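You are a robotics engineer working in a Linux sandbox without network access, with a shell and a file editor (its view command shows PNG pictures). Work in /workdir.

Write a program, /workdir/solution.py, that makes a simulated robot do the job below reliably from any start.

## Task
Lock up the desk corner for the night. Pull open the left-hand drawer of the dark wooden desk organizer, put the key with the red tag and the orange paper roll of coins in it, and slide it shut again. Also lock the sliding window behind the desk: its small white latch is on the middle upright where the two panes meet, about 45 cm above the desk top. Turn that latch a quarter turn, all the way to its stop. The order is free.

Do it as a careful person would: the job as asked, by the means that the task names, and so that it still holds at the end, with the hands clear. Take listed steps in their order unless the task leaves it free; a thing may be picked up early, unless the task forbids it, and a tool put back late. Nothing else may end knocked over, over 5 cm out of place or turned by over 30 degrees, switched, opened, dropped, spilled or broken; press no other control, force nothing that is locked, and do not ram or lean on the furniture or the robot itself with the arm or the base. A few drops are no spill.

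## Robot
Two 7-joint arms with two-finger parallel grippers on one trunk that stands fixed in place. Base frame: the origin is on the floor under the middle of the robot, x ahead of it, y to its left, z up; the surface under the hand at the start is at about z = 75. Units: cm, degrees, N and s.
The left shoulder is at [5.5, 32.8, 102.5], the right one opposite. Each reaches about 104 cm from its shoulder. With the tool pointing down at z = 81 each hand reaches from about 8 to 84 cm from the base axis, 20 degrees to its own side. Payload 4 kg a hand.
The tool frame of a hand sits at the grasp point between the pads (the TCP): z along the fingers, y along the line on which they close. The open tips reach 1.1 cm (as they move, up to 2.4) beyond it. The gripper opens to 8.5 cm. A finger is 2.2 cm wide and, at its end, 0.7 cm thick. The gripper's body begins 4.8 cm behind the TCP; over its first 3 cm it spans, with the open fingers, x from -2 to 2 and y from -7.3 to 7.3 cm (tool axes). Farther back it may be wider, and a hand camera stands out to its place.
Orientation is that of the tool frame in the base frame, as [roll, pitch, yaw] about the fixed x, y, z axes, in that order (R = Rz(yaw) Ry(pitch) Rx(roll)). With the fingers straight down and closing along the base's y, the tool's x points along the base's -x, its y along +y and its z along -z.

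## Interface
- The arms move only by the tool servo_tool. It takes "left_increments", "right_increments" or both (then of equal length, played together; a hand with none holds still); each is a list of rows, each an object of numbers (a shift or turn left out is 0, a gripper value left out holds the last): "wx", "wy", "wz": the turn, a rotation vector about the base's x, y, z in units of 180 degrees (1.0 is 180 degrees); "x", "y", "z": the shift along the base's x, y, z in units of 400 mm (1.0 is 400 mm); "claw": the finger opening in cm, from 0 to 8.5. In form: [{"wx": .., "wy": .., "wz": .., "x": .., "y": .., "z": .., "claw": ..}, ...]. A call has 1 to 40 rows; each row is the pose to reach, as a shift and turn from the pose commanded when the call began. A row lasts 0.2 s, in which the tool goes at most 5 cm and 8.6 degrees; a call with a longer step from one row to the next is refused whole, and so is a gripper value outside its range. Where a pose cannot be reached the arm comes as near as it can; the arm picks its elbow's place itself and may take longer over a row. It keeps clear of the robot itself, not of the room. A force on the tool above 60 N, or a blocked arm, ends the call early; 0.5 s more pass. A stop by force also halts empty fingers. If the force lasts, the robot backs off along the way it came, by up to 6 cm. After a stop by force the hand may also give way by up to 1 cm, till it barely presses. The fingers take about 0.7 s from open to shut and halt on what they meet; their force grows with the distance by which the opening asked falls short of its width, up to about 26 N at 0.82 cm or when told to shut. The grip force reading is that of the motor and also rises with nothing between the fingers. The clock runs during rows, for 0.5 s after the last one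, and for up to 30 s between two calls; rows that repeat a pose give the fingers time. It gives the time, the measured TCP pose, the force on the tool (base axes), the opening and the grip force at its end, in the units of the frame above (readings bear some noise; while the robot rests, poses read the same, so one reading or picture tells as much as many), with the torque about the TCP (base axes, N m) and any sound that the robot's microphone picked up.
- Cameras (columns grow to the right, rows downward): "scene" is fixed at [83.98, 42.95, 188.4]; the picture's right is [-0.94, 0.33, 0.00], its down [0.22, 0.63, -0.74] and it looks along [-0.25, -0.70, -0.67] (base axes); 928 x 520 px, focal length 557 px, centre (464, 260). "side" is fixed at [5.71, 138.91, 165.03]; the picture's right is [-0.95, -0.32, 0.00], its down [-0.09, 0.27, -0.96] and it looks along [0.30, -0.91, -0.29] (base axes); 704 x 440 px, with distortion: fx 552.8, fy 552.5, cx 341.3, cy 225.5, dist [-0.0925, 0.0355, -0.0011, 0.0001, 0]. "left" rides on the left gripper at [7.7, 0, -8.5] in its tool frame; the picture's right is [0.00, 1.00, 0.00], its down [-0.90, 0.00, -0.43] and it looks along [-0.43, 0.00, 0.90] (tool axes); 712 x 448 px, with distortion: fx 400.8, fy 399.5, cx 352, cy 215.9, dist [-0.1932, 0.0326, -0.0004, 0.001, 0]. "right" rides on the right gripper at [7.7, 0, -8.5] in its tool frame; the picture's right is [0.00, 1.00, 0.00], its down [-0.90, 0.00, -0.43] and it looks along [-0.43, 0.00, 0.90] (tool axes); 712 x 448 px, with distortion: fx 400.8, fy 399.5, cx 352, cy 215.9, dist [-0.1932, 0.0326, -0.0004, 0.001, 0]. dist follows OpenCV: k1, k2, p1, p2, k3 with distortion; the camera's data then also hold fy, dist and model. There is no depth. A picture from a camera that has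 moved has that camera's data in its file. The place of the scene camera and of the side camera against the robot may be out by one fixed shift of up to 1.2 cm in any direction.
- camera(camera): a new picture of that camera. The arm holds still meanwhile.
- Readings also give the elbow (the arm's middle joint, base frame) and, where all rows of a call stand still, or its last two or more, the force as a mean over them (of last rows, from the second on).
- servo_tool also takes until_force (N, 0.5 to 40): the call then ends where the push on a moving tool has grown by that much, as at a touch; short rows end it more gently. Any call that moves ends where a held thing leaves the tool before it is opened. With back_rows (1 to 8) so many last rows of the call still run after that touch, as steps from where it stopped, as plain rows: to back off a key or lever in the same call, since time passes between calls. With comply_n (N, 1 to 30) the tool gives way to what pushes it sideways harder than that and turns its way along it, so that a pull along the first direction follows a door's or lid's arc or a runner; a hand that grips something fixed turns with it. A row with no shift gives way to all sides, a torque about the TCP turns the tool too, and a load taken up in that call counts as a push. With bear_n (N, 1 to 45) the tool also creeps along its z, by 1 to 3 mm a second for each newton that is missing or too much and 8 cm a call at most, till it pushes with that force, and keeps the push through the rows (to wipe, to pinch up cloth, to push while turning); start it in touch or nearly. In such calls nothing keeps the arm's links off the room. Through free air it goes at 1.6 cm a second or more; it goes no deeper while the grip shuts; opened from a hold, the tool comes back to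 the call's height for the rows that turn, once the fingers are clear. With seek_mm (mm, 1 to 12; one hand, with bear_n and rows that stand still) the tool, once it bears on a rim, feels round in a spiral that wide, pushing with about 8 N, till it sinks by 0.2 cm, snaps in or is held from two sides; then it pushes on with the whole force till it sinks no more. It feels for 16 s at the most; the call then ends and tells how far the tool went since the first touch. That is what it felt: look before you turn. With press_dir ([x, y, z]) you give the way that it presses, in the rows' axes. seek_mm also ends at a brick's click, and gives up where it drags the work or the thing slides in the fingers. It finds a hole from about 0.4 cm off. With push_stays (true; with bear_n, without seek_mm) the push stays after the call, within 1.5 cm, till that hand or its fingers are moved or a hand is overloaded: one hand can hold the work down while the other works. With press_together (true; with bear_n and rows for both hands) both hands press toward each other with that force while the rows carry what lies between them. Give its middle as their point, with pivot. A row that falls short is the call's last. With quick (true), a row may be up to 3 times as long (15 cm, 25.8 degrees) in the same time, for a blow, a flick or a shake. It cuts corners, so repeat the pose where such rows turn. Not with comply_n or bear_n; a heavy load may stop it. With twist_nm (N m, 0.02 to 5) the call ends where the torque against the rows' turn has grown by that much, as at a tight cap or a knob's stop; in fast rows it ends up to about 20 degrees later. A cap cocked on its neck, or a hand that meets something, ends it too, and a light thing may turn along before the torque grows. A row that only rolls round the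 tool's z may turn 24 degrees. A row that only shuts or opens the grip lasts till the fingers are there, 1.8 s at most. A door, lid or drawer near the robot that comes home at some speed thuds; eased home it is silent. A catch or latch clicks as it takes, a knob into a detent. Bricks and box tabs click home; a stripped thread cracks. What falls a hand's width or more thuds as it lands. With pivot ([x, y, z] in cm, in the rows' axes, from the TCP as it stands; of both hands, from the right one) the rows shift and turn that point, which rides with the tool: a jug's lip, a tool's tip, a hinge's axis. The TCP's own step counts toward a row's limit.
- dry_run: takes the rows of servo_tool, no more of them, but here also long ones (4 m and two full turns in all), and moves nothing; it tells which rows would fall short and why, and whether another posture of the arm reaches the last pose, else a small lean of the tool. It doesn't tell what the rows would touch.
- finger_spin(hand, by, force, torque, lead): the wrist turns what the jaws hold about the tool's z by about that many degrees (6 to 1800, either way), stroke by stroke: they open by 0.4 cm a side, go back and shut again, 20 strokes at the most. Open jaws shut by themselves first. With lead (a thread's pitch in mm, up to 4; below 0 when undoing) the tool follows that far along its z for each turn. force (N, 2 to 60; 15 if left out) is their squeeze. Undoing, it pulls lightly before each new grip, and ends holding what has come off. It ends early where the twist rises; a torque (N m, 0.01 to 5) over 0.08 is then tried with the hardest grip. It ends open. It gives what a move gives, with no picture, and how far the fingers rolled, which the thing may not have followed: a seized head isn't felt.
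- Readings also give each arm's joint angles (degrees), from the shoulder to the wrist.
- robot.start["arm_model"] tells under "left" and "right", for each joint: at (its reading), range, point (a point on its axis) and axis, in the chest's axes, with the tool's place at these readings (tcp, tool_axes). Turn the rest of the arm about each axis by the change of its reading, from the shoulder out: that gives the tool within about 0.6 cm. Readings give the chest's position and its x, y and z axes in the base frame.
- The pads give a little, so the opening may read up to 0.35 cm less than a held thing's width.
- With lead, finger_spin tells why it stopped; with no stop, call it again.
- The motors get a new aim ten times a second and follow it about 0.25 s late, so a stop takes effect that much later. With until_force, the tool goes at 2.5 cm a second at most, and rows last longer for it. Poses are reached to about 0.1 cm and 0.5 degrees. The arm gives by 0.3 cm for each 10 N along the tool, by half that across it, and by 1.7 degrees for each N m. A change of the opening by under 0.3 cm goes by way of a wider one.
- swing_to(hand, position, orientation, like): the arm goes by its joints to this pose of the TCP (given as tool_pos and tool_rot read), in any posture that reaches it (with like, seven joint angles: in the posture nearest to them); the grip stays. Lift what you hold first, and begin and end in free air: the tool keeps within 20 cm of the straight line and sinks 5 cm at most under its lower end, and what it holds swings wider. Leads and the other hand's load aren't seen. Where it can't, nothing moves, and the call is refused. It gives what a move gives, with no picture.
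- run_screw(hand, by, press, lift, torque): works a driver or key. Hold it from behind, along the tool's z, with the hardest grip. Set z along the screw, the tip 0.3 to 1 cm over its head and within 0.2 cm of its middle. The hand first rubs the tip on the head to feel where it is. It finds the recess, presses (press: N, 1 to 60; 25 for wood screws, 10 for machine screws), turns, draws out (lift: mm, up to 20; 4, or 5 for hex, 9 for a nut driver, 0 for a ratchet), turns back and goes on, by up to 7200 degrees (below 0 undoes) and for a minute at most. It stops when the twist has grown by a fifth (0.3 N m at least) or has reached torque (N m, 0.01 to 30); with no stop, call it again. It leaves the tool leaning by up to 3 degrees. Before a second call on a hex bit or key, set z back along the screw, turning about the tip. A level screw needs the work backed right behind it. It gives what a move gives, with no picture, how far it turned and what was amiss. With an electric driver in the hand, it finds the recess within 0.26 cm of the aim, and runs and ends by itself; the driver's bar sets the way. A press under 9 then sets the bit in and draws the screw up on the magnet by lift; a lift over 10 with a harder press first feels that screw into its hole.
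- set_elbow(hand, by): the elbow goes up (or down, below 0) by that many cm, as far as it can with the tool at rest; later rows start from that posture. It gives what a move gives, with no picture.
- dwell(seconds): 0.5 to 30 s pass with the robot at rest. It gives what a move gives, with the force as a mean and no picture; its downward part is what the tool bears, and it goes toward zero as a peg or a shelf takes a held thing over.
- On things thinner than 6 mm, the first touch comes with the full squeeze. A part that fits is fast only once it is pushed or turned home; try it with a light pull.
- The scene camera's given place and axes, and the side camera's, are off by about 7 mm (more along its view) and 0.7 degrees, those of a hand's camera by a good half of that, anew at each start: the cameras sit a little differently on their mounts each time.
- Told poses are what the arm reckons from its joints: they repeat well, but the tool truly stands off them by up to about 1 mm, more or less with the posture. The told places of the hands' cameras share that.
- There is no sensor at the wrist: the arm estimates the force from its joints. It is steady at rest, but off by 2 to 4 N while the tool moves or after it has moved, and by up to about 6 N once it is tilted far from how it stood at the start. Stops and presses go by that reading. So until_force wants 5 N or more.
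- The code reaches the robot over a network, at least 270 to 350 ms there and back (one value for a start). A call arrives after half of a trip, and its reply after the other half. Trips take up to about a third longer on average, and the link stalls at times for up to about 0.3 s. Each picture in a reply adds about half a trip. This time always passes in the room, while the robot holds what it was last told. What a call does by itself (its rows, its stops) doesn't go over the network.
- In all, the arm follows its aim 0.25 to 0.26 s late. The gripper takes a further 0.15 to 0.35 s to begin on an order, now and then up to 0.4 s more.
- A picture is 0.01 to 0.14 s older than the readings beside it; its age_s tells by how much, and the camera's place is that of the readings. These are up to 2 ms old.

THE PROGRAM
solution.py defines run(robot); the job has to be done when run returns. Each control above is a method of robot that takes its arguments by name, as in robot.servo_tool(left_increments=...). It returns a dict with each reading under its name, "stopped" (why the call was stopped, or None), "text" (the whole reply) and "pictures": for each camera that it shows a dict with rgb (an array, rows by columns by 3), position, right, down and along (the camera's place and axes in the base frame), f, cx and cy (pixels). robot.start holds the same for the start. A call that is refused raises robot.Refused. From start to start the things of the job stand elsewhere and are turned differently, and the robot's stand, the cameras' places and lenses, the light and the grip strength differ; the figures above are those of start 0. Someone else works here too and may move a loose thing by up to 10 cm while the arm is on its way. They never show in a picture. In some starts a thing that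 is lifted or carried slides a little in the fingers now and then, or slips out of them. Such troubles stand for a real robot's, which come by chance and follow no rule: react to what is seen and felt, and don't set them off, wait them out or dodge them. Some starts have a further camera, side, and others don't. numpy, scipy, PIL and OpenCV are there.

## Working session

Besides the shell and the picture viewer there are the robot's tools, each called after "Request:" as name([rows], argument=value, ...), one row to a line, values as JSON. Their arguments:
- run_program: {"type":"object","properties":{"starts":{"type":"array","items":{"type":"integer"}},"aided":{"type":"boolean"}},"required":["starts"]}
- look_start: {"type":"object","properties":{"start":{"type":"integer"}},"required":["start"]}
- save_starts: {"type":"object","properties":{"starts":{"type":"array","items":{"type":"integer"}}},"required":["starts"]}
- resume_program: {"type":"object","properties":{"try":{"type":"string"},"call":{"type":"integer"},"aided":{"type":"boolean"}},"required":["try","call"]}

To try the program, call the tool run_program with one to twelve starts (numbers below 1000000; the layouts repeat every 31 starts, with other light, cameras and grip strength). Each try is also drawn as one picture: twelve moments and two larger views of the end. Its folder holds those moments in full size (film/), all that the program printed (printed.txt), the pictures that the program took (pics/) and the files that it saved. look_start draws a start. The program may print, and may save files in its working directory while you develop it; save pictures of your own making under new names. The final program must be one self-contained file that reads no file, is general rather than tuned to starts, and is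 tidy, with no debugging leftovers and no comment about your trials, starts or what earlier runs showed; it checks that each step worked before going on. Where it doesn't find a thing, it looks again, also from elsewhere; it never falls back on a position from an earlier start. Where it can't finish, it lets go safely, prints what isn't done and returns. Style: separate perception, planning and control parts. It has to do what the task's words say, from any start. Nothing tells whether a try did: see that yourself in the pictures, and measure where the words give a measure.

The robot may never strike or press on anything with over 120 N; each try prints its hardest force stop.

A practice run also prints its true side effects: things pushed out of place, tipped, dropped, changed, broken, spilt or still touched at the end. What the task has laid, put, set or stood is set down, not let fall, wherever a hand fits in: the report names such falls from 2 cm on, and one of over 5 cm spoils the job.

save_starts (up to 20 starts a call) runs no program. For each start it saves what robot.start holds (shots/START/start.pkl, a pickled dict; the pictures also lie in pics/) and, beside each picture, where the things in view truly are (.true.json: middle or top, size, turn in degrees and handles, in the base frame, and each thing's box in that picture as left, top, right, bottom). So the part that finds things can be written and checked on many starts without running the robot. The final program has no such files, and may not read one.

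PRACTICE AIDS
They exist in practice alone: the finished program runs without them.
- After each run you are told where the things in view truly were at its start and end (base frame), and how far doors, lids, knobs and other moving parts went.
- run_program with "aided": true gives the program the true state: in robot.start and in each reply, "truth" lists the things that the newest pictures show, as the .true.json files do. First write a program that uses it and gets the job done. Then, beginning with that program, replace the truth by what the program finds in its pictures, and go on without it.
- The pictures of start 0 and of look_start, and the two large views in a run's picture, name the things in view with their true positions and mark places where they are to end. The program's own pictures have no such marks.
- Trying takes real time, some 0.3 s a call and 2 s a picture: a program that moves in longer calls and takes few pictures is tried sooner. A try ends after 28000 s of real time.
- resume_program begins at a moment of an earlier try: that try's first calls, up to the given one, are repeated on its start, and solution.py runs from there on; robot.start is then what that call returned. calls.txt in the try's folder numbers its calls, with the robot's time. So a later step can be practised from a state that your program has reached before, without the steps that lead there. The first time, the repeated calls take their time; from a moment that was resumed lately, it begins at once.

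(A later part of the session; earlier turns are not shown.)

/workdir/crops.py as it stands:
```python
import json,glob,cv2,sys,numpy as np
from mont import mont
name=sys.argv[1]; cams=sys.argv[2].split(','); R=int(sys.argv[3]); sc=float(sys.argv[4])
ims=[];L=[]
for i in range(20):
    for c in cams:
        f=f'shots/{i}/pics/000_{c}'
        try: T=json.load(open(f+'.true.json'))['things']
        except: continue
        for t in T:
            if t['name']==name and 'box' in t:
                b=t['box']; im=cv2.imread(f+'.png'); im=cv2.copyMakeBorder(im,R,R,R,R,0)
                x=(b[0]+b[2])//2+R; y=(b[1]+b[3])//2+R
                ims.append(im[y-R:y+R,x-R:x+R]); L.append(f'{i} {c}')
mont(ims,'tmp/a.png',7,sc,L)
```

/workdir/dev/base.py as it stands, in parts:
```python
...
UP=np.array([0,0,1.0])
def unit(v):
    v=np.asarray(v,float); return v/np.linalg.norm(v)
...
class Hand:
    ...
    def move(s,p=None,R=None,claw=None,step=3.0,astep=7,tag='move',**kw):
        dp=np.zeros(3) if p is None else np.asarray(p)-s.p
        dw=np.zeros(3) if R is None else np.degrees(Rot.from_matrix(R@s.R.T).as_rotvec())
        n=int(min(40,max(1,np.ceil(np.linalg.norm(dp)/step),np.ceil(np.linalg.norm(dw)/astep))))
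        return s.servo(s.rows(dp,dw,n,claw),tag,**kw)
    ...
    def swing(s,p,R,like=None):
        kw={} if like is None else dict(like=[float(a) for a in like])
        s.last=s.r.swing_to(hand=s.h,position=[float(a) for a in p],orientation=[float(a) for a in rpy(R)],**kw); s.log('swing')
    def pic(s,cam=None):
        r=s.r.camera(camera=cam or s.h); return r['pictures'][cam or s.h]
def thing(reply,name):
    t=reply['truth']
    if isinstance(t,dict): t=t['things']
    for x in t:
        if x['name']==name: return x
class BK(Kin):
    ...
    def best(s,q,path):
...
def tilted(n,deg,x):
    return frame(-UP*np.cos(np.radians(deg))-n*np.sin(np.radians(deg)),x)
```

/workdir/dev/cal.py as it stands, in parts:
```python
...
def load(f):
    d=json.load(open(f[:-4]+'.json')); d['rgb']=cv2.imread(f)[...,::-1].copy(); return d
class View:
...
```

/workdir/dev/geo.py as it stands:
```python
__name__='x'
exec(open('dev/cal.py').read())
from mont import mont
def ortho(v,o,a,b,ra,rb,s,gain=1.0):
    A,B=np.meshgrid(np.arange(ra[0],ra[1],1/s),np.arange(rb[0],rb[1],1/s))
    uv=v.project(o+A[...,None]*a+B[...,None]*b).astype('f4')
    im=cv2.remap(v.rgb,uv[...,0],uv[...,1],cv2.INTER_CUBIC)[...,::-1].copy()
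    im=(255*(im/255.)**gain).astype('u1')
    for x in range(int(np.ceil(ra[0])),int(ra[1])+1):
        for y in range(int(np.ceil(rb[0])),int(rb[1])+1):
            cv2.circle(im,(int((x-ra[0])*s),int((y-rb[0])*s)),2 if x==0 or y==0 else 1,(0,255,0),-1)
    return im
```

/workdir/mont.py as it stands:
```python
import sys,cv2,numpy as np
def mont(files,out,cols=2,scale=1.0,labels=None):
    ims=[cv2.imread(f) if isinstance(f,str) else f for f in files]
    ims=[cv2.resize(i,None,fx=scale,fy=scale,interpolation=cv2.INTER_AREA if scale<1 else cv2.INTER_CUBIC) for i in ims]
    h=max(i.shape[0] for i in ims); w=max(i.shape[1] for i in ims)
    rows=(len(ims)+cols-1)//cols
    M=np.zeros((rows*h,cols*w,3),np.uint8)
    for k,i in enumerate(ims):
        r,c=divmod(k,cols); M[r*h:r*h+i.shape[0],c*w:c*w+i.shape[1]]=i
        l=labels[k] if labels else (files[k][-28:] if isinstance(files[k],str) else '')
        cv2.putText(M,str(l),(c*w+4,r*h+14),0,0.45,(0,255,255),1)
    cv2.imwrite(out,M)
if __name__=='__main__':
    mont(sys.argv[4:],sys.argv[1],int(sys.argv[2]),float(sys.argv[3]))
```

View /workdir/tmp/a.png

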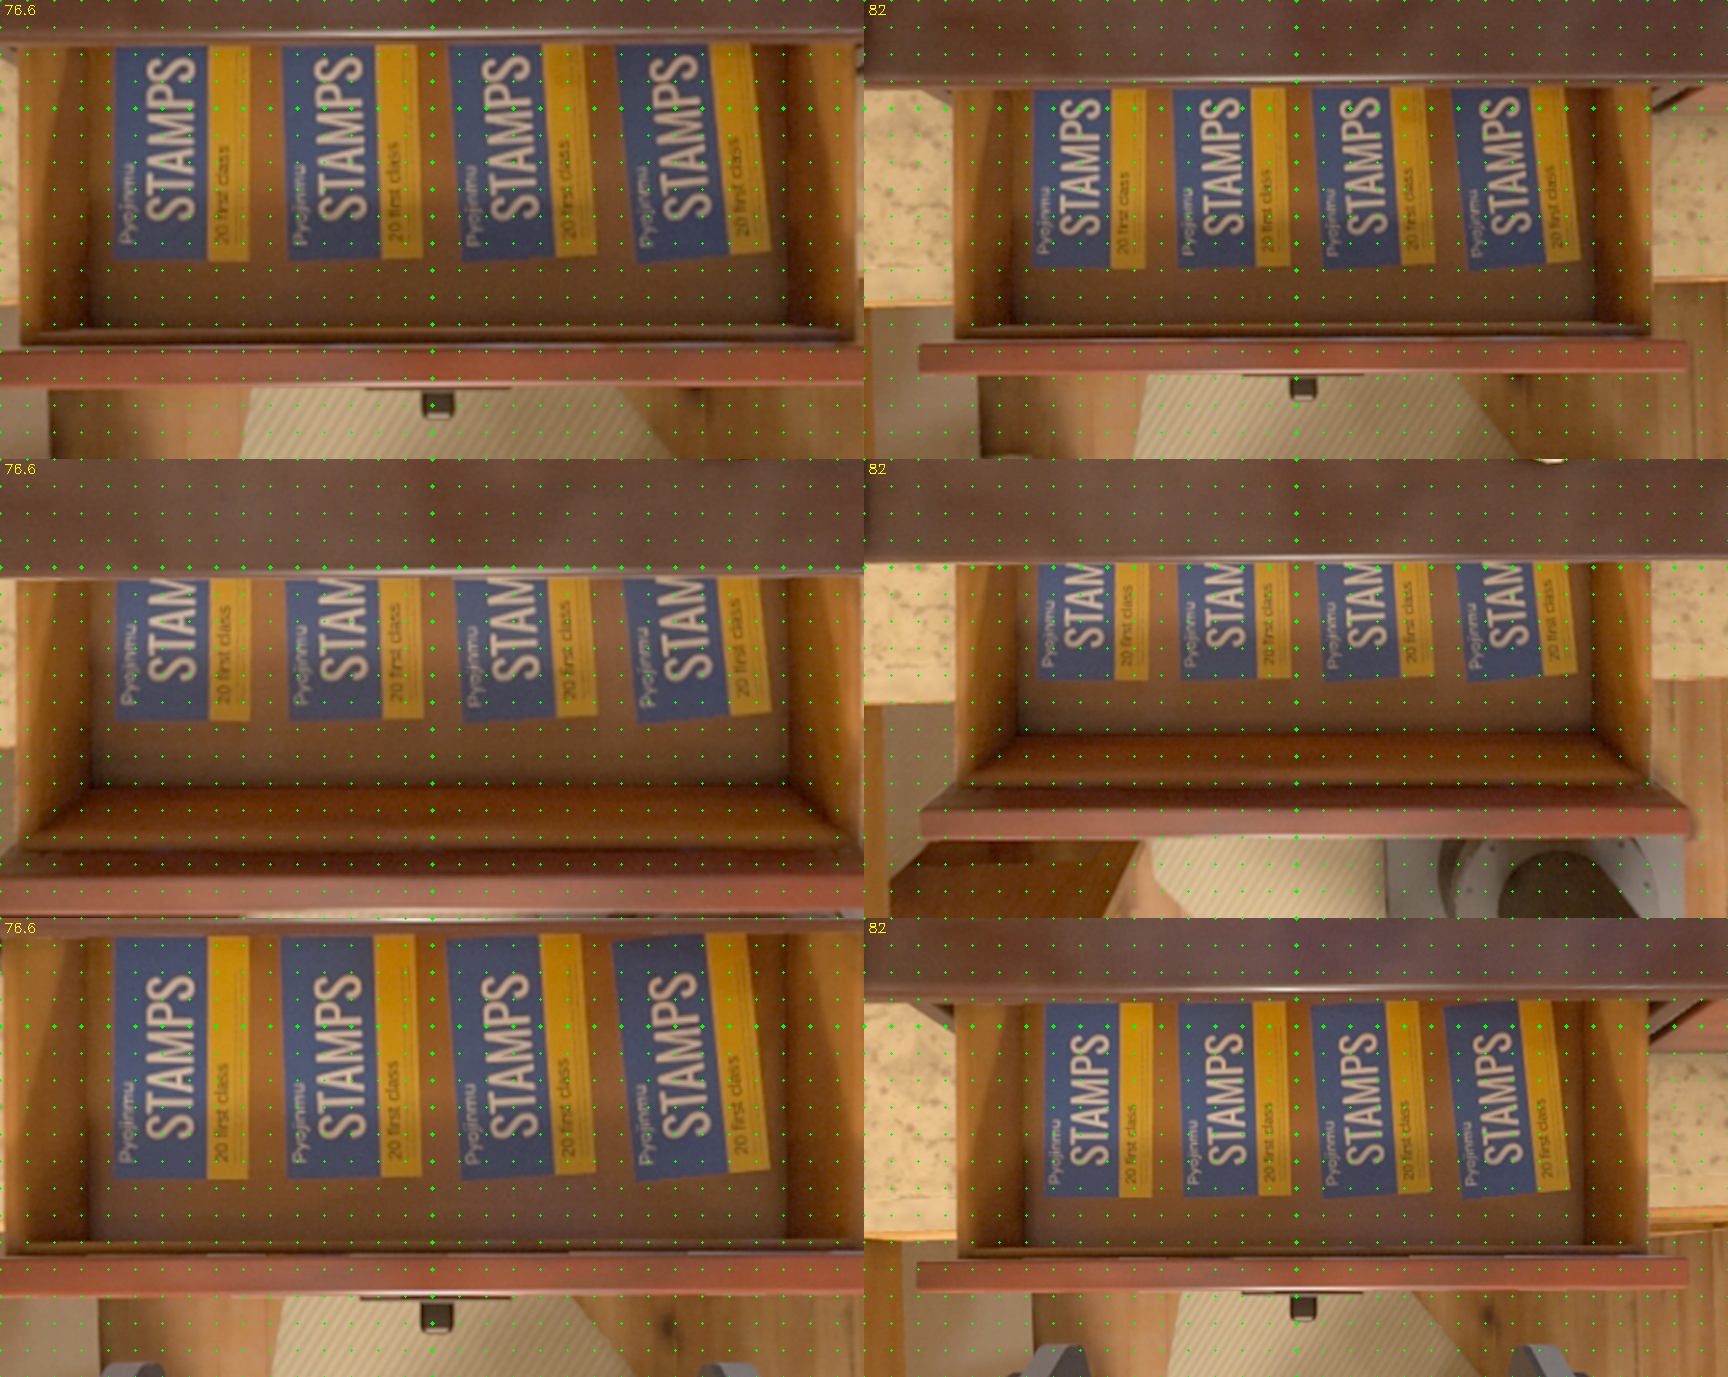

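View /workdir/tmp/b.png

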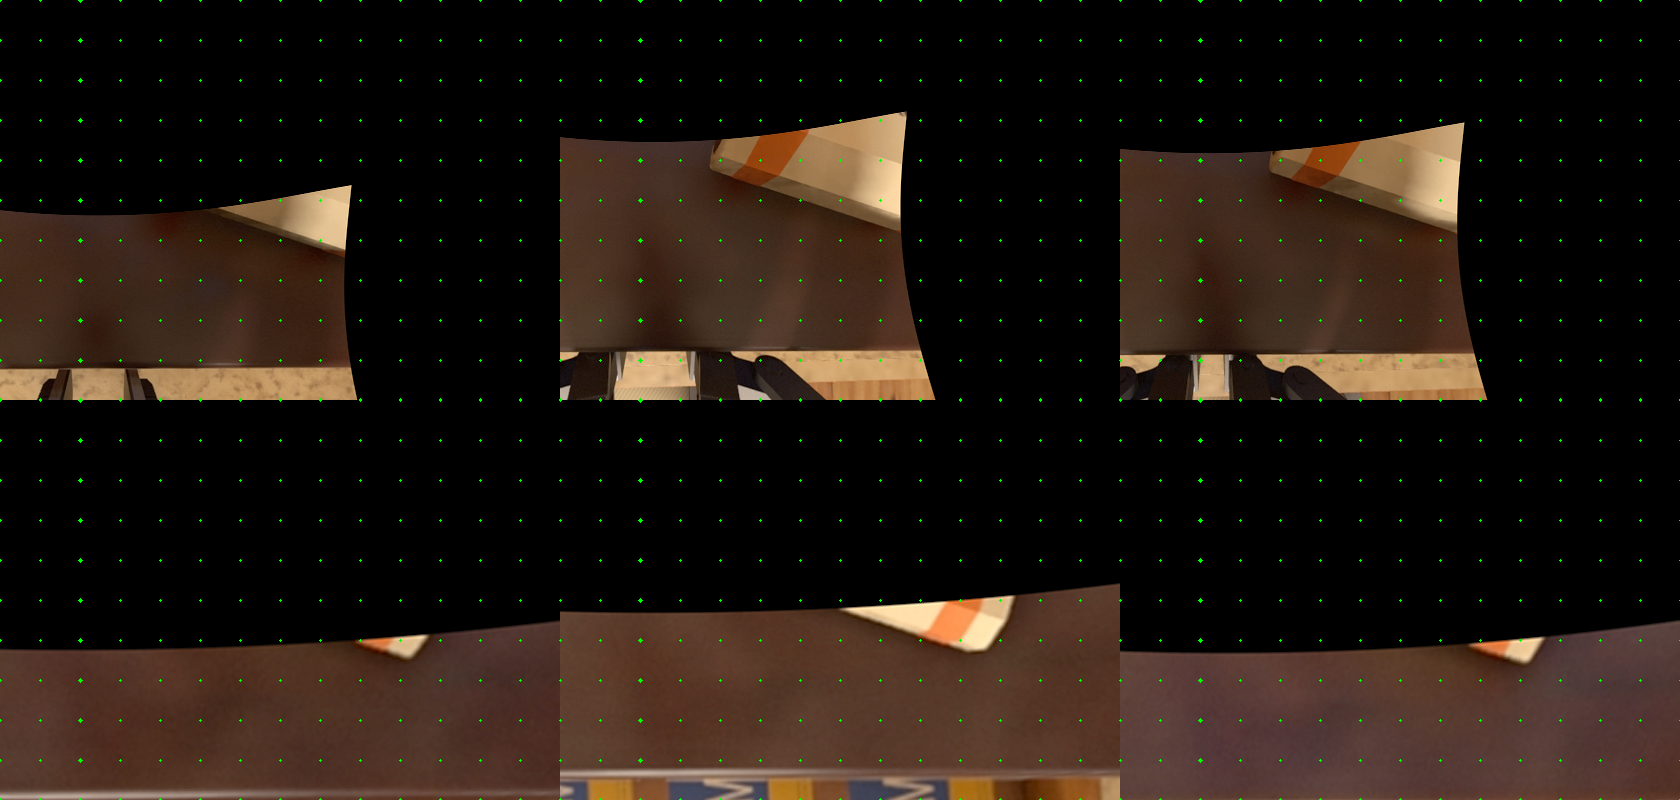

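Request:
run_program(starts=[0], aided=true)

```text
start 0: the program ran to its end; ended at 27 s after 11 calls; force stops 0; side effects: none; picture: runs/005_start0/film.png
truly, at the start (base frame, cm): stamp drawer middle [67.5, -21.1, 78.2], slid to 0.0 (shut 0.0, open 11.0); ignition key middle [75.0, -15.5, 84.4], turned -45.0 degrees; coin roll middle [62.9, -23.9, 85.2], turned -155.0 degrees; window latch middle [86.4, -77.6, 121.9], turned to 90.0 degrees (shut 0.0, open 90.0); glasses case lid middle [48.1, -37.8, 87.0], turned to -0.0 degrees (shut 0.0, open 100.0); glasses case middle [48.1, -37.8, 85.0], turned -133.0 degrees; knitted hat middle [53.8, -54.0, 87.6]; clip drawer middle [45.7, -41.8, 78.2], slid to 0.0 (shut 0.0, open 11.0); desk organizer middle [58.8, -33.8, 79.8], turned -137.0 degrees; pencil middle [39.6, -64.4, 85.3], turned -128.0 degrees; pen middle [37.0, -66.3, 84.9], turned -152.0 degrees; pen middle [38.1, -67.3, 85.0], turned -91.0 degrees; pencil cup middle [38.4, -65.5, 82.9], turned -135.0 degrees
truly, at the end (base frame, cm): stamp drawer middle [67.5, -21.1, 78.2], slid to 0.0 (shut 0.0, open 11.0); ignition key middle [75.0, -15.5, 84.4], turned -45.0 degrees; coin roll middle [62.9, -23.9, 85.2], turned -155.0 degrees; window latch middle [86.4, -77.6, 121.9], turned to 90.0 degrees (shut 0.0, open 90.0); stuffed tote bag middle [67.2, 60.1, 93.9], turned -135.0 degrees
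truly, parts that move: stamp drawer slides from 0 (shut) to 110 (open) mm: 0 at the start, 0 to 0 on the way, 0 at the end; window latch turns from 0 (shut) to 90 (open) degrees: 90 at the start, 90 to 90 on the way, 90 at the end; glasses case lid turns from 0 (shut) to 100 (open) degrees: -0 at the start, -0 to -0 on the way, -0 at the end; clip drawer slides from 0 (shut) to 110 (open) mm: 0 at the start, 0 to 0 on the way, 0 at the end
{'name': 'coin roll', 'centre': [62.9, -23.9, 85.2], 'size': [7.0, 2.5, 2.5], 'yaw': -155.0, 'tilt': 0, 'foot_top_z': [84.0, 86.5]}
move t 2.1 p [37.33, 23.53, 124.95] r [179.9, 0.1, 180.0] F [-0.1, 0.0, -0.1] T [-0.08, -0.14, -0.13] w 8.53 0.0 q [-108.4, -20.8, -84.6, 62.4, -23.5, 117.4, -167.2] el [9.79, 17.91, 141.6] stop None {}
best [ 40.  58.   8.  95.  55. -79. -27.] 37.6394890110178 124.5005754151567 225
solution.py:124: UserWarning: Gimbal lock detected. Setting third angle to zero since it is not possible to uniquely determine all angles.
  H.swing(*path[0],like=q); Lh.pic()
swing t 15.7 p [46.99, 26.95, 97.01] r [-118.5, -89.9, 28.3] F [-0.7, 0.9, -0.9] T [0.12, -0.22, -0.35] w 8.53 0.1 q [38.1, 57.7, 4.7, 94.8, 56.1, -77.1, -25.2] el [34.29, -11.39, 124.9] stop None {}
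grip t 18.1 p [46.99, 26.95, 97.01] r [-115.0, -89.8, 24.8] F [-0.7, 0.6, -0.5] T [0.03, -0.21, -0.31] w 4.54 0.1 q [38.1, 57.7, 4.7, 94.8, 56.1, -77.1, -25.2] el [34.29, -11.39, 124.9] stop None {}
grip t 20.1 p [46.99, 26.95, 97.01] r [-115.1, -89.8, 24.9] F [-0.7, 0.3, -0.6] T [0.03, -0.24, -0.32] w 2.52 0.0 q [38.1, 57.7, 4.7, 94.8, 56.1, -77.1, -25.2] el [34.29, -11.39, 124.9] stop None {}
grip t 22.3 p [46.99, 26.95, 97.01] r [-115.0, -89.8, 24.8] F [-0.8, 0.2, -0.5] T [0.04, -0.21, -0.36] w 0.0 19.2 q [38.1, 57.7, 4.7, 94.8, 56.1, -77.1, -25.2] el [34.29, -11.39, 124.9] stop None {}
move t 26.3 p [47.07, 27.06, 97.0] r [-89.6, 0.0, -0.3] F [-0.9, 0.7, -1.0] T [0.13, -0.21, -0.42] w 0.0 19.2 q [28.0, 59.1, -11.8, 94.1, 61.6, -67.5, -108.3] el [38.11, -16.6, 124.2] stop None {}
```

```bash
cd /workdir; cat > dev/g3.py <<'E'
import sys; sys.path.insert(0,'.')
exec(open('dev/geo.py').read())
fs=sorted(glob.glob('runs/005_start0/pics/*left.png'))[1:]; print(fs)
V=[View(load(f)) for f in fs]
c=np.array([47,27,97.]); X=np.array([1.,0,0]); Y=np.array([0,1.,0])
ims=[ortho(v,c+UP*(1 if k<4 else 0),Y,X,(-24,4),(-10,14),27,0.6) for k,v in enumerate(V)]
ims.append(ortho(V[0],c+UP*8,Y,X,(-24,4),(-10,14),27,0.6))
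mont(ims,'tmp/a.png',2,1)
E
python3 dev/g3.py
```

```text
['runs/005_start0/pics/004_left.png', 'runs/005_start0/pics/006_left.png', 'runs/005_start0/pics/008_left.png', 'runs/005_start0/pics/011_left.png', 'runs/005_start0/pics/013_left.png']
```

View /workdir/tmp/a.png

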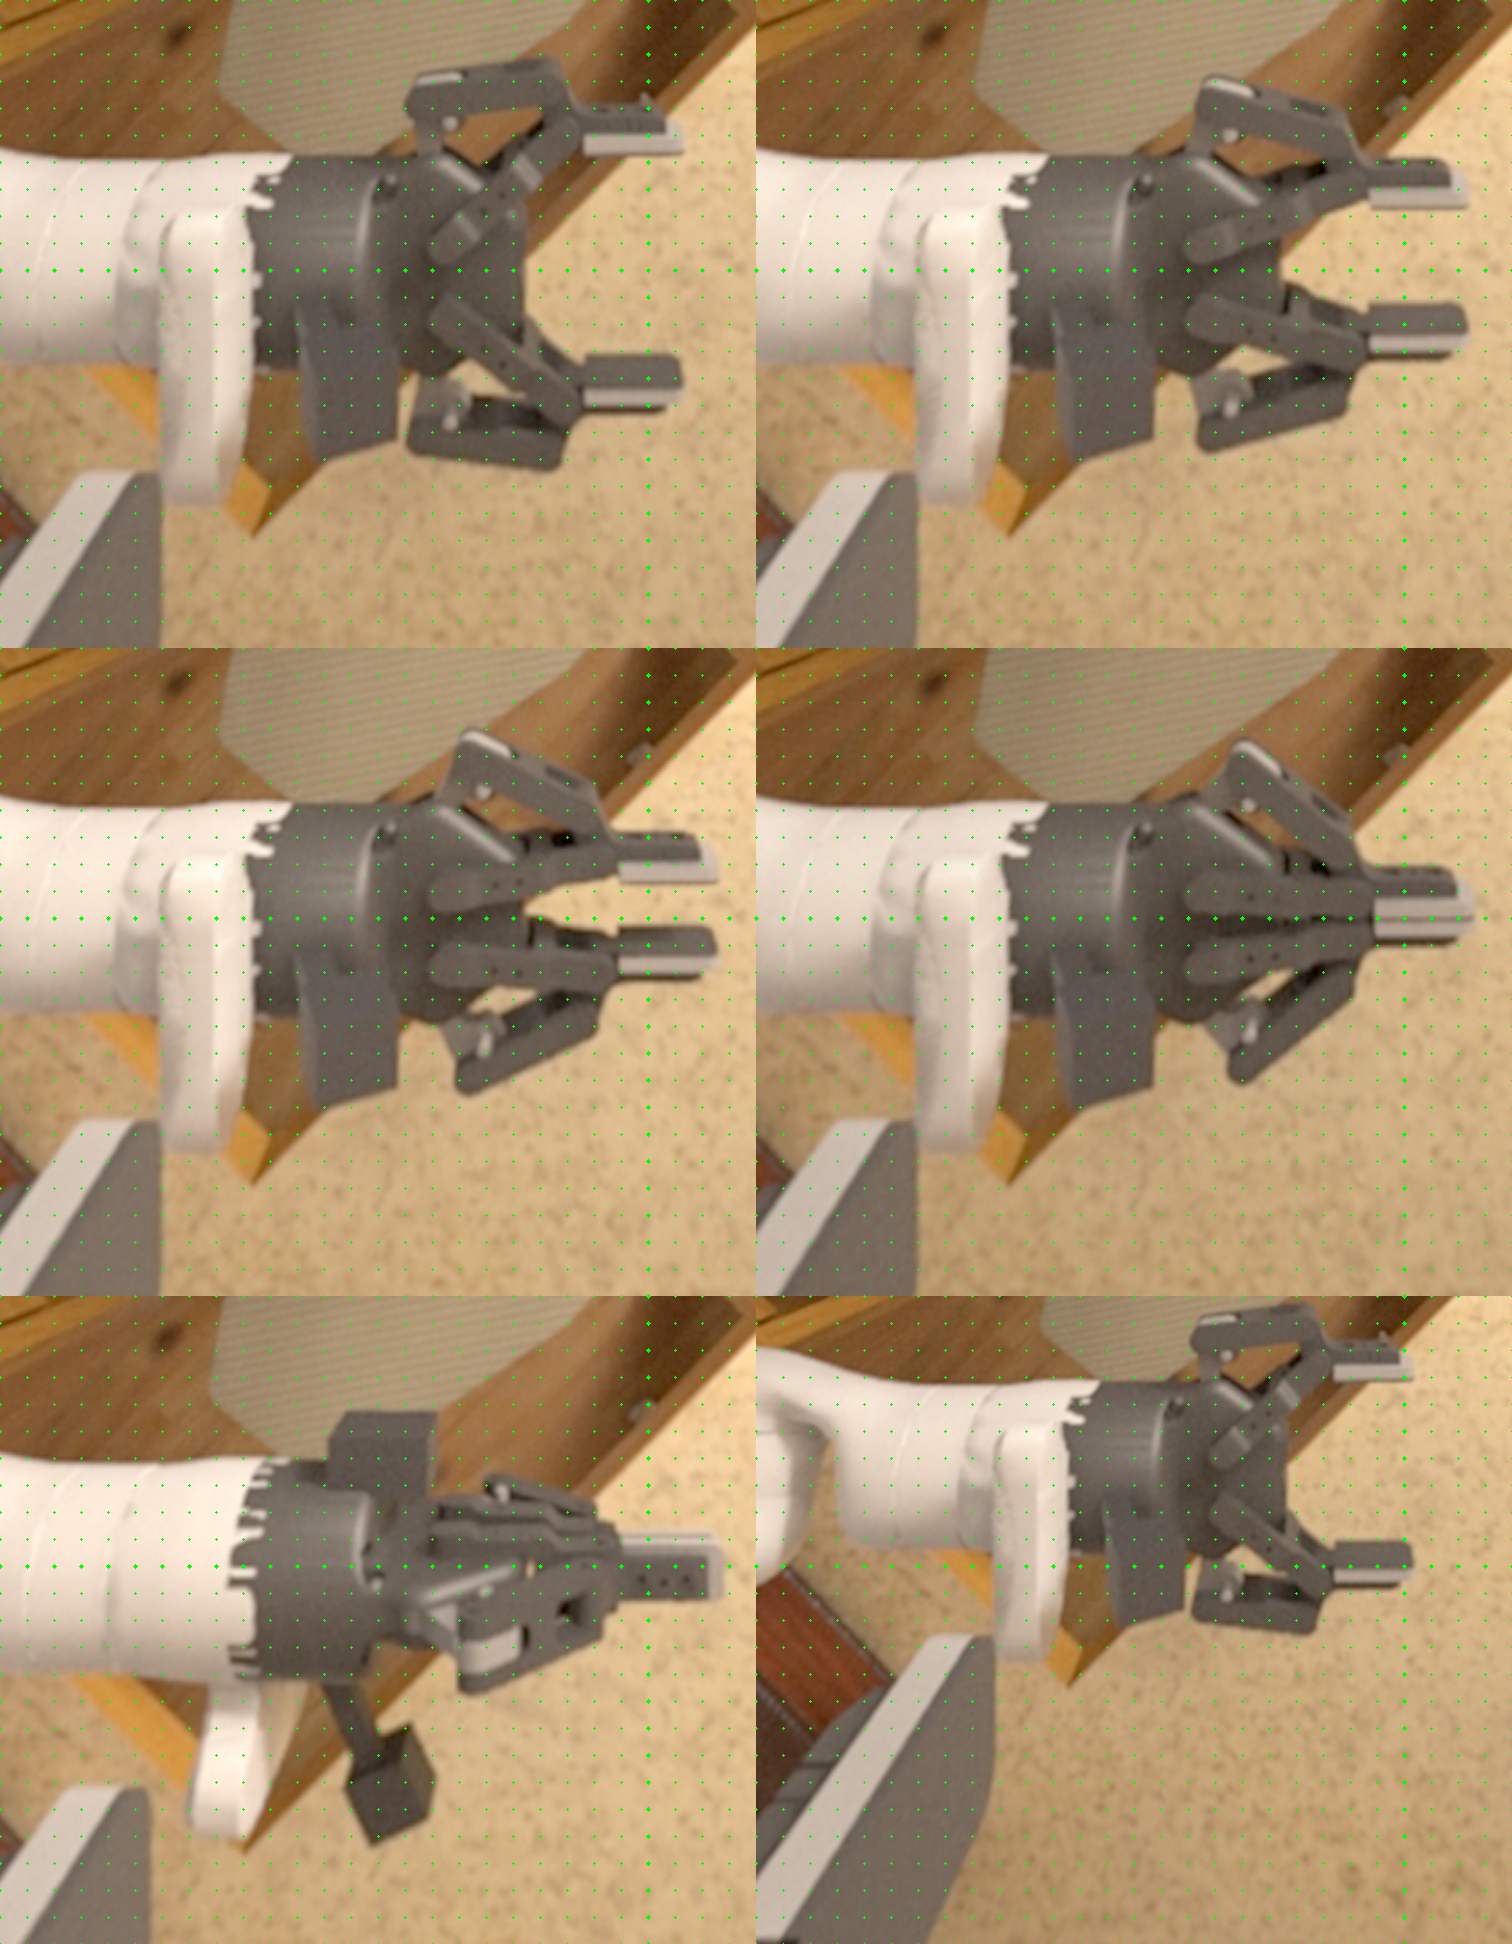

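```bash
cd /workdir; cat > dev/e5.py <<'E'
def run(robot):
    H=Hand(robot); K=BK(robot.start,'right')
    d=thing(robot.start,'stamp drawer'); n=unit(d['axis']); kn=np.array(d['handles'][0]); left=np.cross(n,UP)
    kn=kn-left*0.08
    def show():
        print([(t['name'],t['centre']) for t in H.last['truth'] if t['name'] in('coin roll','desk organizer','stamp drawer','ignition key')])
    R=tilted(n,20,-n)
    corner=kn-n*0.85-UP*0.5
    g=corner-R[:,0]*1.1-R[:,2]*2.4
    path=[(kn+n*3+UP*25,R),(g+n*2+UP*3,R),(g,R),(g+n*11,R),(kn+n*12+UP*20,R),(kn+n*5+UP*20,tilted(n,0,-n))]
    q=K.best(H.q,path)
    H.swing(*path[0],like=q); H.pic('scene'); show()
    H.move(*path[1],claw=3); show(); H.move(g+n*1.5,R); show()
    for a in (1.2,0.9,0.6,0.3,0.1,-0.1,-0.3):
        H.move(g+n*a,R,step=0.1); show()
    H.move(g+n*2,R); show()
    H.move(*path[0]); show()
E
cat dev/base.py dev/e5.py > solution.py
```

```text
(no output)
```

Request:
run_program(starts=[0], aided=true)

```text
start 0: the program ran to its end; ended at 25 s after 13 calls; force stops 0; side effects: none; picture: runs/006_start0/film.png
truly, at the start (base frame, cm): stamp drawer middle [67.5, -21.1, 78.2], slid to 0.0 (shut 0.0, open 11.0); ignition key middle [75.0, -15.5, 84.4], turned -45.0 degrees; coin roll middle [62.9, -23.9, 85.2], turned -155.0 degrees; window latch middle [86.4, -77.6, 121.9], turned to 90.0 degrees (shut 0.0, open 90.0); glasses case lid middle [48.1, -37.8, 87.0], turned to -0.0 degrees (shut 0.0, open 100.0); glasses case middle [48.1, -37.8, 85.0], turned -133.0 degrees; knitted hat middle [53.8, -54.0, 87.6]; clip drawer middle [45.7, -41.8, 78.2], slid to 0.0 (shut 0.0, open 11.0); desk organizer middle [58.8, -33.8, 79.8], turned -137.0 degrees; pencil middle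 [39.6, -64.4, 85.3], turned -128.0 degrees; pen middle [37.0, -66.3, 84.9], turned -152.0 degrees; pen middle [38.1, -67.3, 85.0], turned -91.0 degrees; pencil cup middle [38.4, -65.5, 82.9], turned -135.0 degrees
truly, at the end (base frame, cm): stamp drawer middle [67.5, -21.1, 78.2], slid to 0.0 (shut 0.0, open 11.0); ignition key middle [75.0, -15.5, 84.4], turned -45.0 degrees; coin roll middle [63.1, -24.3, 85.2], turned -155.0 degrees; window latch middle [86.4, -77.6, 121.9], turned to 90.0 degrees (shut 0.0, open 90.0); desk organizer middle [58.8, -33.8, 79.8], turned -137.0 degrees; glasses case lid middle [48.1, -37.8, 87.0], turned to -0.0 degrees (shut 0.0, open 100.0); glasses case middle [48.1, -37.8, 85.0], turned -133.0 degrees; tied cable bundle middle [83.6, -43.5, 98.9], turned -83.0 degrees; berry box middle [87.7, -39.6, 97.8], turned -136.0 degrees; old modem middle [92.3, -35.0, 97.4], turned -131.0 degrees; plastic document sleeve middle [88.4, -39.6, 90.1], turned -132.0 degrees; berry box wall-side flap middle [97.9, -29.7, 109.3], turned to 22.0 degrees (shut -88.0, open 175.0); clip drawer middle [45.7, -41.8, 78.2], slid to 0.0 (shut 0.0, open 11.0); knitted hat middle [53.8, -54.0, 87.6]; shipping carton middle [90.7, -38.7, 82.5], turned -135.0 degrees
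truly, parts that move: stamp drawer slides from 0 (shut) to 110 (open) mm: 0 at the start, 0 to 0 on the way, 0 at the end; window latch turns from 0 (shut) to 90 (open) degrees: 90 at the start, 90 to 90 on the way, 90 at the end; glasses case lid turns from 0 (shut) to 100 (open) degrees: -0 at the start, -0 to -0 on the way, -0 at the end; clip drawer slides from 0 (shut) to 110 (open) mm: 0 at the start, 0 to 0 on the way, 0 at the end; berry box wall-side flap turns from -88 (shut) to 175 (open) degrees: 22 at the start, 22 to 22 on the way, 22 at the end; writing board slides from 0 (shut) to 300 (open) mm: 0 at the start, 0 to 0 on the way, 0 at the end
61.83, -15.3, 80.26] r [179.8, -19.9, -46.6] F [-0.6, 0.4, -0.3] T [-0.01, 0.05, 0.04] w 2.95 0.0 q [-128.8, -58.0, -129.6, 82.3, -30.7, 47.8, -48.0] el [27.31, -4.0, 124.39] stop None {}
[('stamp drawer', [67.5, -21.1, 78.2]), ('ignition key', [75.0, -15.5, 84.4]), ('coin roll', [62.9, -23.9, 85.2]), ('desk organizer', [58.8, -33.8, 79.8])]
move t 16.4 p [62.08, -15.47, 80.34] r [-180.0, -20.2, -46.3] F [-0.2, 0.8, 0.5] T [0.03, 0.04, 0.08] w 2.95 0.0 q [-128.9, -57.9, -129.6, 82.5, -30.8, 47.2, -47.5] el [27.3, -4.11, 124.41] stop None {}
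[('stamp drawer', [67.5, -21.1, 78.2]), ('ignition key', [75.0, -15.5, 84.4]), ('coin roll', [62.9, -23.9, 85.2]), ('desk organizer', [58.8, -33.8, 79.8])]
move t 17.9 p [62.16, -15.63, 80.32] r [-180.0, -20.2, -46.4] F [0.1, 0.8, 1.0] T [-0.08, 0.17, 0.09] w 2.95 0.1 q [-129.2, -57.9, -129.6, 82.4, -30.8, 47.3, -47.4] el [27.49, -4.2, 124.41] stop None {}
[('stamp drawer', [67.5, -21.1, 78.2]), ('ignition key', [75.0, -15.5, 84.4]), ('coin roll', [62.9, -23.9, 85.2]), ('desk organizer', [58.8, -33.8, 79.8])]
move t 19.3 p [62.36, -15.88, 80.21] r [179.8, -19.8, -46.9] F [0.6, 0.5, 0.8] T [-0.05, 0.22, 0.05] w 2.95 0.1 q [-129.8, -58.2, -129.6, 81.6, -31.0, 48.1, -47.5] el [27.9, -4.32, 124.19] stop None {}
[('stamp drawer', [67.5, -21.1, 78.2]), ('ignition key', [75.0, -15.5, 84.4]), ('coin roll', [62.9, -23.9, 85.2]), ('desk organizer', [58.8, -33.8, 79.8])]
move t 20.6 p [62.41, -15.89, 80.22] r [-179.9, -19.8, -46.6] F [0.1, -0.4, 0.0] T [0.24, 0.09, 0.08] w 2.95 0.2 q [-130.2, -57.7, -130.5, 82.1, -30.4, 47.2, -47.4] el [27.91, -4.6, 124.62] stop None {}
[('stamp drawer', [67.5, -21.1, 78.2]), ('ignition key', [75.0, -15.5, 84.4]), ('coin roll', [62.9, -23.9, 85.2]), ('desk organizer', [58.8, -33.8, 79.8])]
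move t 21.8 p [60.85, -14.31, 80.38] r [-179.8, -19.9, -46.6] F [-0.2, -1.1, -0.1] T [0.29, 0.0, 0.06] w 2.95 0.0 q [-127.2, -57.3, -129.6, 83.6, -30.6, 47.2, -49.0] el [26.3, -3.6, 124.79] stop None {}
[('stamp drawer', [67.5, -21.1, 78.2]), ('ignition key', [75.0, -15.5, 84.4]), ('coin roll', [63.1, -24.3, 85.2]), ('desk organizer', [58.8, -33.8, 79.8])]
move t 24.5 p [60.95, -14.22, 103.96] r [179.9, -20.5, -46.6] F [-0.2, 0.1, -1.7] T [0.18, -0.12, -0.02] w 2.99 0.1 q [-126.8, -42.9, -121.6, 63.2, -19.4, 77.8, -51.9] el [22.21, -8.9, 132.88] stop None {}
[('stamp drawer', [67.5, -21.1, 78.2]), ('ignition key', [75.0, -15.5, 84.4]), ('coin roll', [63.1, -24.3, 85.2]), ('desk organizer', [58.8, -33.8, 79.8])]
```

```bash
cd /workdir; cut -c1-170 runs/006_start0/printed.txt
```

```text
best [-129.  -41. -127.   63.  -16.   77.  -54.] 31.378960095227853 125.48712793232762 203
swing t 5.9 p [60.93, -14.27, 103.89] r [-179.8, -20.0, -46.5] F [1.4, -1.2, 0.9] T [0.14, 0.11, 0.07] w 8.53 0.0 q [-126.9, -42.8, -121.2, 63.5, -20.2, 77.7, -51.2] el [
[('stamp drawer', [67.5, -21.1, 78.2]), ('ignition key', [75.0, -15.5, 84.4]), ('coin roll', [62.9, -23.9, 85.2]), ('desk organizer', [58.8, -33.8, 79.8])]
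move t 8.7 p [60.86, -14.3, 83.24] r [179.8, -19.9, -46.6] F [0.7, 0.3, 2.4] T [0.18, 0.1, 0.11] w 2.95 0.1 q [-126.7, -55.1, -128.3, 82.1, -28.5, 50.8, -49.8] el [25.49,
[('stamp drawer', [67.5, -21.1, 78.2]), ('ignition key', [75.0, -15.5, 84.4]), ('coin roll', [62.9, -23.9, 85.2]), ('desk organizer', [58.8, -33.8, 79.8])]
move t 10.0 p [61.21, -14.62, 80.31] r [179.8, -19.9, -46.7] F [0.6, 0.6, 1.2] T [0.03, 0.23, 0.23] w 2.95 0.0 q [-127.7, -57.8, -129.5, 82.8, -30.5, 47.9, -49.0] el [26.
[('stamp drawer', [67.5, -21.1, 78.2]), ('ignition key', [75.0, -15.5, 84.4]), ('coin roll', [62.9, -23.9, 85.2]), ('desk organizer', [58.8, -33.8, 79.8])]
move t 11.6 p [61.4, -14.78, 80.33] r [-179.9, -20.4, -46.7] F [0.0, 1.0, 0.6] T [-0.06, 0.06, -0.01] w 2.95 0.1 q [-127.6, -57.8, -129.3, 83.1, -30.6, 47.2, -48.9] el [2
[('stamp drawer', [67.5, -21.1, 78.2]), ('ignition key', [75.0, -15.5, 84.4]), ('coin roll', [62.9, -23.9, 85.2]), ('desk organizer', [58.8, -33.8, 79.8])]
move t 13.3 p [61.61, -15.1, 80.23] r [-179.7, -19.7, -46.8] F [0.7, 0.3, -0.6] T [0.05, 0.11, 0.01] w 2.95 0.1 q [-128.6, -57.6, -129.9, 83.1, -31.0, 47.1, -47.9] el [27
[('stamp drawer', [67.5, -21.1, 78.2]), ('ignition key', [75.0, -15.5, 84.4]), ('coin roll', [62.9, -23.9, 85.2]), ('desk organizer', [58.8, -33.8, 79.8])]
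move t 14.9 p [61.83, -15.3, 80.26] r [179.8, -19.9, -46.6] F [-0.6, 0.4, -0.3] T [-0.01, 0.05, 0.04] w 2.95 0.0 q [-128.8, -58.0, -129.6, 82.3, -30.7, 47.8, -48.0] el [2
[('stamp drawer', [67.5, -21.1, 78.2]), ('ignition key', [75.0, -15.5, 84.4]), ('coin roll', [62.9, -23.9, 85.2]), ('desk organizer', [58.8, -33.8, 79.8])]
move t 16.4 p [62.08, -15.47, 80.34] r [-180.0, -20.2, -46.3] F [-0.2, 0.8, 0.5] T [0.03, 0.04, 0.08] w 2.95 0.0 q [-128.9, -57.9, -129.6, 82.5, -30.8, 47.2, -47.5] el [2
[('stamp drawer', [67.5, -21.1, 78.2]), ('ignition key', [75.0, -15.5, 84.4]), ('coin roll', [62.9, -23.9, 85.2]), ('desk organizer', [58.8, -33.8, 79.8])]
move t 17.9 p [62.16, -15.63, 80.32] r [-180.0, -20.2, -46.4] F [0.1, 0.8, 1.0] T [-0.08, 0.17, 0.09] w 2.95 0.1 q [-129.2, -57.9, -129.6, 82.4, -30.8, 47.3, -47.4] el [2
[('stamp drawer', [67.5, -21.1, 78.2]), ('ignition key', [75.0, -15.5, 84.4]), ('coin roll', [62.9, -23.9, 85.2]), ('desk organizer', [58.8, -33.8, 79.8])]
move t 19.3 p [62.36, -15.88, 80.21] r [179.8, -19.8, -46.9] F [0.6, 0.5, 0.8] T [-0.05, 0.22, 0.05] w 2.95 0.1 q [-129.8, -58.2, -129.6, 81.6, -31.0, 48.1, -47.5] el [27
[('stamp drawer', [67.5, -21.1, 78.2]), ('ignition key', [75.0, -15.5, 84.4]), ('coin roll', [62.9, -23.9, 85.2]), ('desk organizer', [58.8, -33.8, 79.8])]
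move t 20.6 p [62.41, -15.89, 80.22] r [-179.9, -19.8, -46.6] F [0.1, -0.4, 0.0] T [0.24, 0.09, 0.08] w 2.95 0.2 q [-130.2, -57.7, -130.5, 82.1, -30.4, 47.2, -47.4] el [2
[('stamp drawer', [67.5, -21.1, 78.2]), ('ignition key', [75.0, -15.5, 84.4]), ('coin roll', [62.9, -23.9, 85.2]), ('desk organizer', [58.8, -33.8, 79.8])]
move t 21.8 p [60.85, -14.31, 80.38] r [-179.8, -19.9, -46.6] F [-0.2, -1.1, -0.1] T [0.29, 0.0, 0.06] w 2.95 0.0 q [-127.2, -57.3, -129.6, 83.6, -30.6, 47.2, -49.0] el [
[('stamp drawer', [67.5, -21.1, 78.2]), ('ignition key', [75.0, -15.5, 84.4]), ('coin roll', [63.1, -24.3, 85.2]), ('desk organizer', [58.8, -33.8, 79.8])]
move t 24.5 p [60.95, -14.22, 103.96] r [179.9, -20.5, -46.6] F [-0.2, 0.1, -1.7] T [0.18, -0.12, -0.02] w 2.99 0.1 q [-126.8, -42.9, -121.6, 63.2, -19.4, 77.8, -51.9] el
[('stamp drawer', [67.5, -21.1, 78.2]), ('ignition key', [75.0, -15.5, 84.4]), ('coin roll', [63.1, -24.3, 85.2]), ('desk organizer', [58.8, -33.8, 79.8])]
```

```bash
cd /workdir; ls . dev runs; python3 crops.py "coin roll" right 45 2.8; cp tmp/a.png tmp/b.png; python3 crops.py "ignition key" scene 28 4.5
```

```text
.:
crops.py
dev
mont.py
pics
runs
shots
solution.py
start0
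summ.py
tmp

dev:
base.py
cal.py
e1.py
e2.py
e3.py
e4.py
e5.py
g1.py
g2.py
g3.py
geo.py
ikt.py

runs:
002_start0
003_start0
004_start0
005_start0
006_start0
```

View /workdir/tmp/b.png

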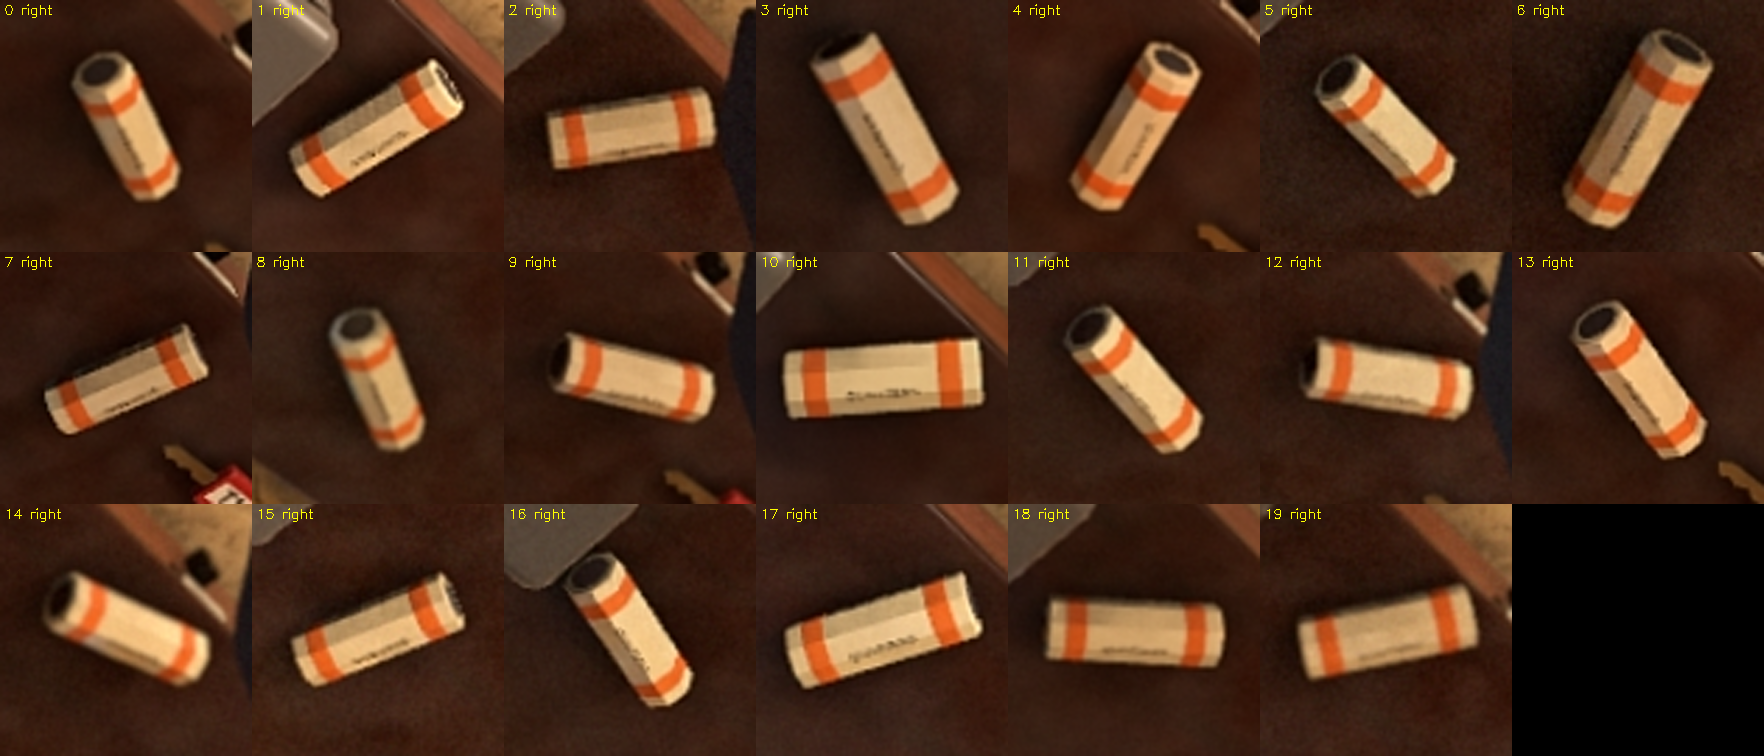

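Request:
save_starts(starts=[31,32,33,34,35,36,37,38,39,40,41,42,43,44,45,46,47,48,49,50])

```text
shots/31: start.pkl, pics/000_scene.true.json, pics/000_right.true.json, pics/000_left.true.json, pics/000_side.true.json
shots/32: start.pkl, pics/000_scene.true.json, pics/000_right.true.json, pics/000_left.true.json, pics/000_side.true.json
shots/33: start.pkl, pics/000_scene.true.json, pics/000_right.true.json, pics/000_left.true.json, pics/000_side.true.json
shots/34: start.pkl, pics/000_scene.true.json, pics/000_right.true.json, pics/000_left.true.json, pics/000_side.true.json
shots/35: start.pkl, pics/000_scene.true.json, pics/000_right.true.json, pics/000_left.true.json, pics/000_side.true.json
shots/36: start.pkl, pics/000_scene.true.json, pics/000_right.true.json, pics/000_left.true.json, pics/000_side.true.json
shots/37: start.pkl, pics/000_scene.true.json, pics/000_right.true.json, pics/000_left.true.json, pics/000_side.true.json
shots/38: start.pkl, pics/000_scene.true.json, pics/000_right.true.json, pics/000_left.true.json, pics/000_side.true.json
shots/39: start.pkl, pics/000_scene.true.json, pics/000_right.true.json, pics/000_left.true.json, pics/000_side.true.json
shots/40: start.pkl, pics/000_scene.true.json, pics/000_right.true.json, pics/000_left.true.json, pics/000_side.true.json
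shots/41: start.pkl, pics/000_scene.true.json, pics/000_right.true.json, pics/000_left.true.json, pics/000_side.true.json
shots/42: start.pkl, pics/000_scene.true.json, pics/000_right.true.json, pics/000_left.true.json, pics/000_side.true.json
shots/43: start.pkl, pics/000_scene.true.json, pics/000_right.true.json, pics/000_left.true.json, pics/000_side.true.json
shots/44: start.pkl, pics/000_scene.true.json, pics/000_right.true.json, pics/000_left.true.json, pics/000_side.true.json
shots/45: start.pkl, pics/000_scene.true.json, pics/000_right.true.json, pics/000_left.true.json, pics/000_side.true.json
shots/46: start.pkl, pics/000_scene.true.json, pics/000_right.true.json, pics/000_left.true.json, pics/000_side.true.json
shots/47: start.pkl, pics/000_scene.true.json, pics/000_right.true.json, pics/000_left.true.json, pics/000_side.true.json
shots/48: start.pkl, pics/000_scene.true.json, pics/000_right.true.json, pics/000_left.true.json, pics/000_side.true.json
shots/49: start.pkl, pics/000_scene.true.json, pics/000_right.true.json, pics/000_left.true.json, pics/000_side.true.json
shots/50: start.pkl, pics/000_scene.true.json, pics/000_right.true.json, pics/000_left.true.json, pics/000_side.true.json
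```

Request:
save_starts(starts=[62,63,64,65,66,67,68,69,70,71,72,73,74,75,76,77,78,79,80,81])

```text
shots/62: start.pkl, pics/000_scene.true.json, pics/000_right.true.json, pics/000_left.true.json, pics/000_side.true.json
shots/63: start.pkl, pics/000_scene.true.json, pics/000_right.true.json, pics/000_left.true.json, pics/000_side.true.json
shots/64: start.pkl, pics/000_scene.true.json, pics/000_right.true.json, pics/000_left.true.json, pics/000_side.true.json
shots/65: start.pkl, pics/000_scene.true.json, pics/000_right.true.json, pics/000_left.true.json, pics/000_side.true.json
shots/66: start.pkl, pics/000_scene.true.json, pics/000_right.true.json, pics/000_left.true.json, pics/000_side.true.json
shots/67: start.pkl, pics/000_scene.true.json, pics/000_right.true.json, pics/000_left.true.json, pics/000_side.true.json
shots/68: start.pkl, pics/000_scene.true.json, pics/000_right.true.json, pics/000_left.true.json, pics/000_side.true.json
shots/69: start.pkl, pics/000_scene.true.json, pics/000_right.true.json, pics/000_left.true.json, pics/000_side.true.json
shots/70: start.pkl, pics/000_scene.true.json, pics/000_right.true.json, pics/000_left.true.json, pics/000_side.true.json
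shots/71: start.pkl, pics/000_scene.true.json, pics/000_right.true.json, pics/000_left.true.json, pics/000_side.true.json
shots/72: start.pkl, pics/000_scene.true.json, pics/000_right.true.json, pics/000_left.true.json, pics/000_side.true.json
shots/73: start.pkl, pics/000_scene.true.json, pics/000_right.true.json, pics/000_left.true.json, pics/000_side.true.json
shots/74: start.pkl, pics/000_scene.true.json, pics/000_right.true.json, pics/000_left.true.json, pics/000_side.true.json
shots/75: start.pkl, pics/000_scene.true.json, pics/000_right.true.json, pics/000_left.true.json, pics/000_side.true.json
shots/76: start.pkl, pics/000_scene.true.json, pics/000_right.true.json, pics/000_left.true.json, pics/000_side.true.json
shots/77: start.pkl, pics/000_scene.true.json, pics/000_right.true.json, pics/000_left.true.json, pics/000_side.true.json
shots/78: start.pkl, pics/000_scene.true.json, pics/000_right.true.json, pics/000_left.true.json, pics/000_side.true.json
shots/79: start.pkl, pics/000_scene.true.json, pics/000_right.true.json, pics/000_left.true.json, pics/000_side.true.json
shots/80: start.pkl, pics/000_scene.true.json, pics/000_right.true.json, pics/000_left.true.json, pics/000_side.true.json
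shots/81: start.pkl, pics/000_scene.true.json, pics/000_right.true.json, pics/000_left.true.json, pics/000_side.true.json
```

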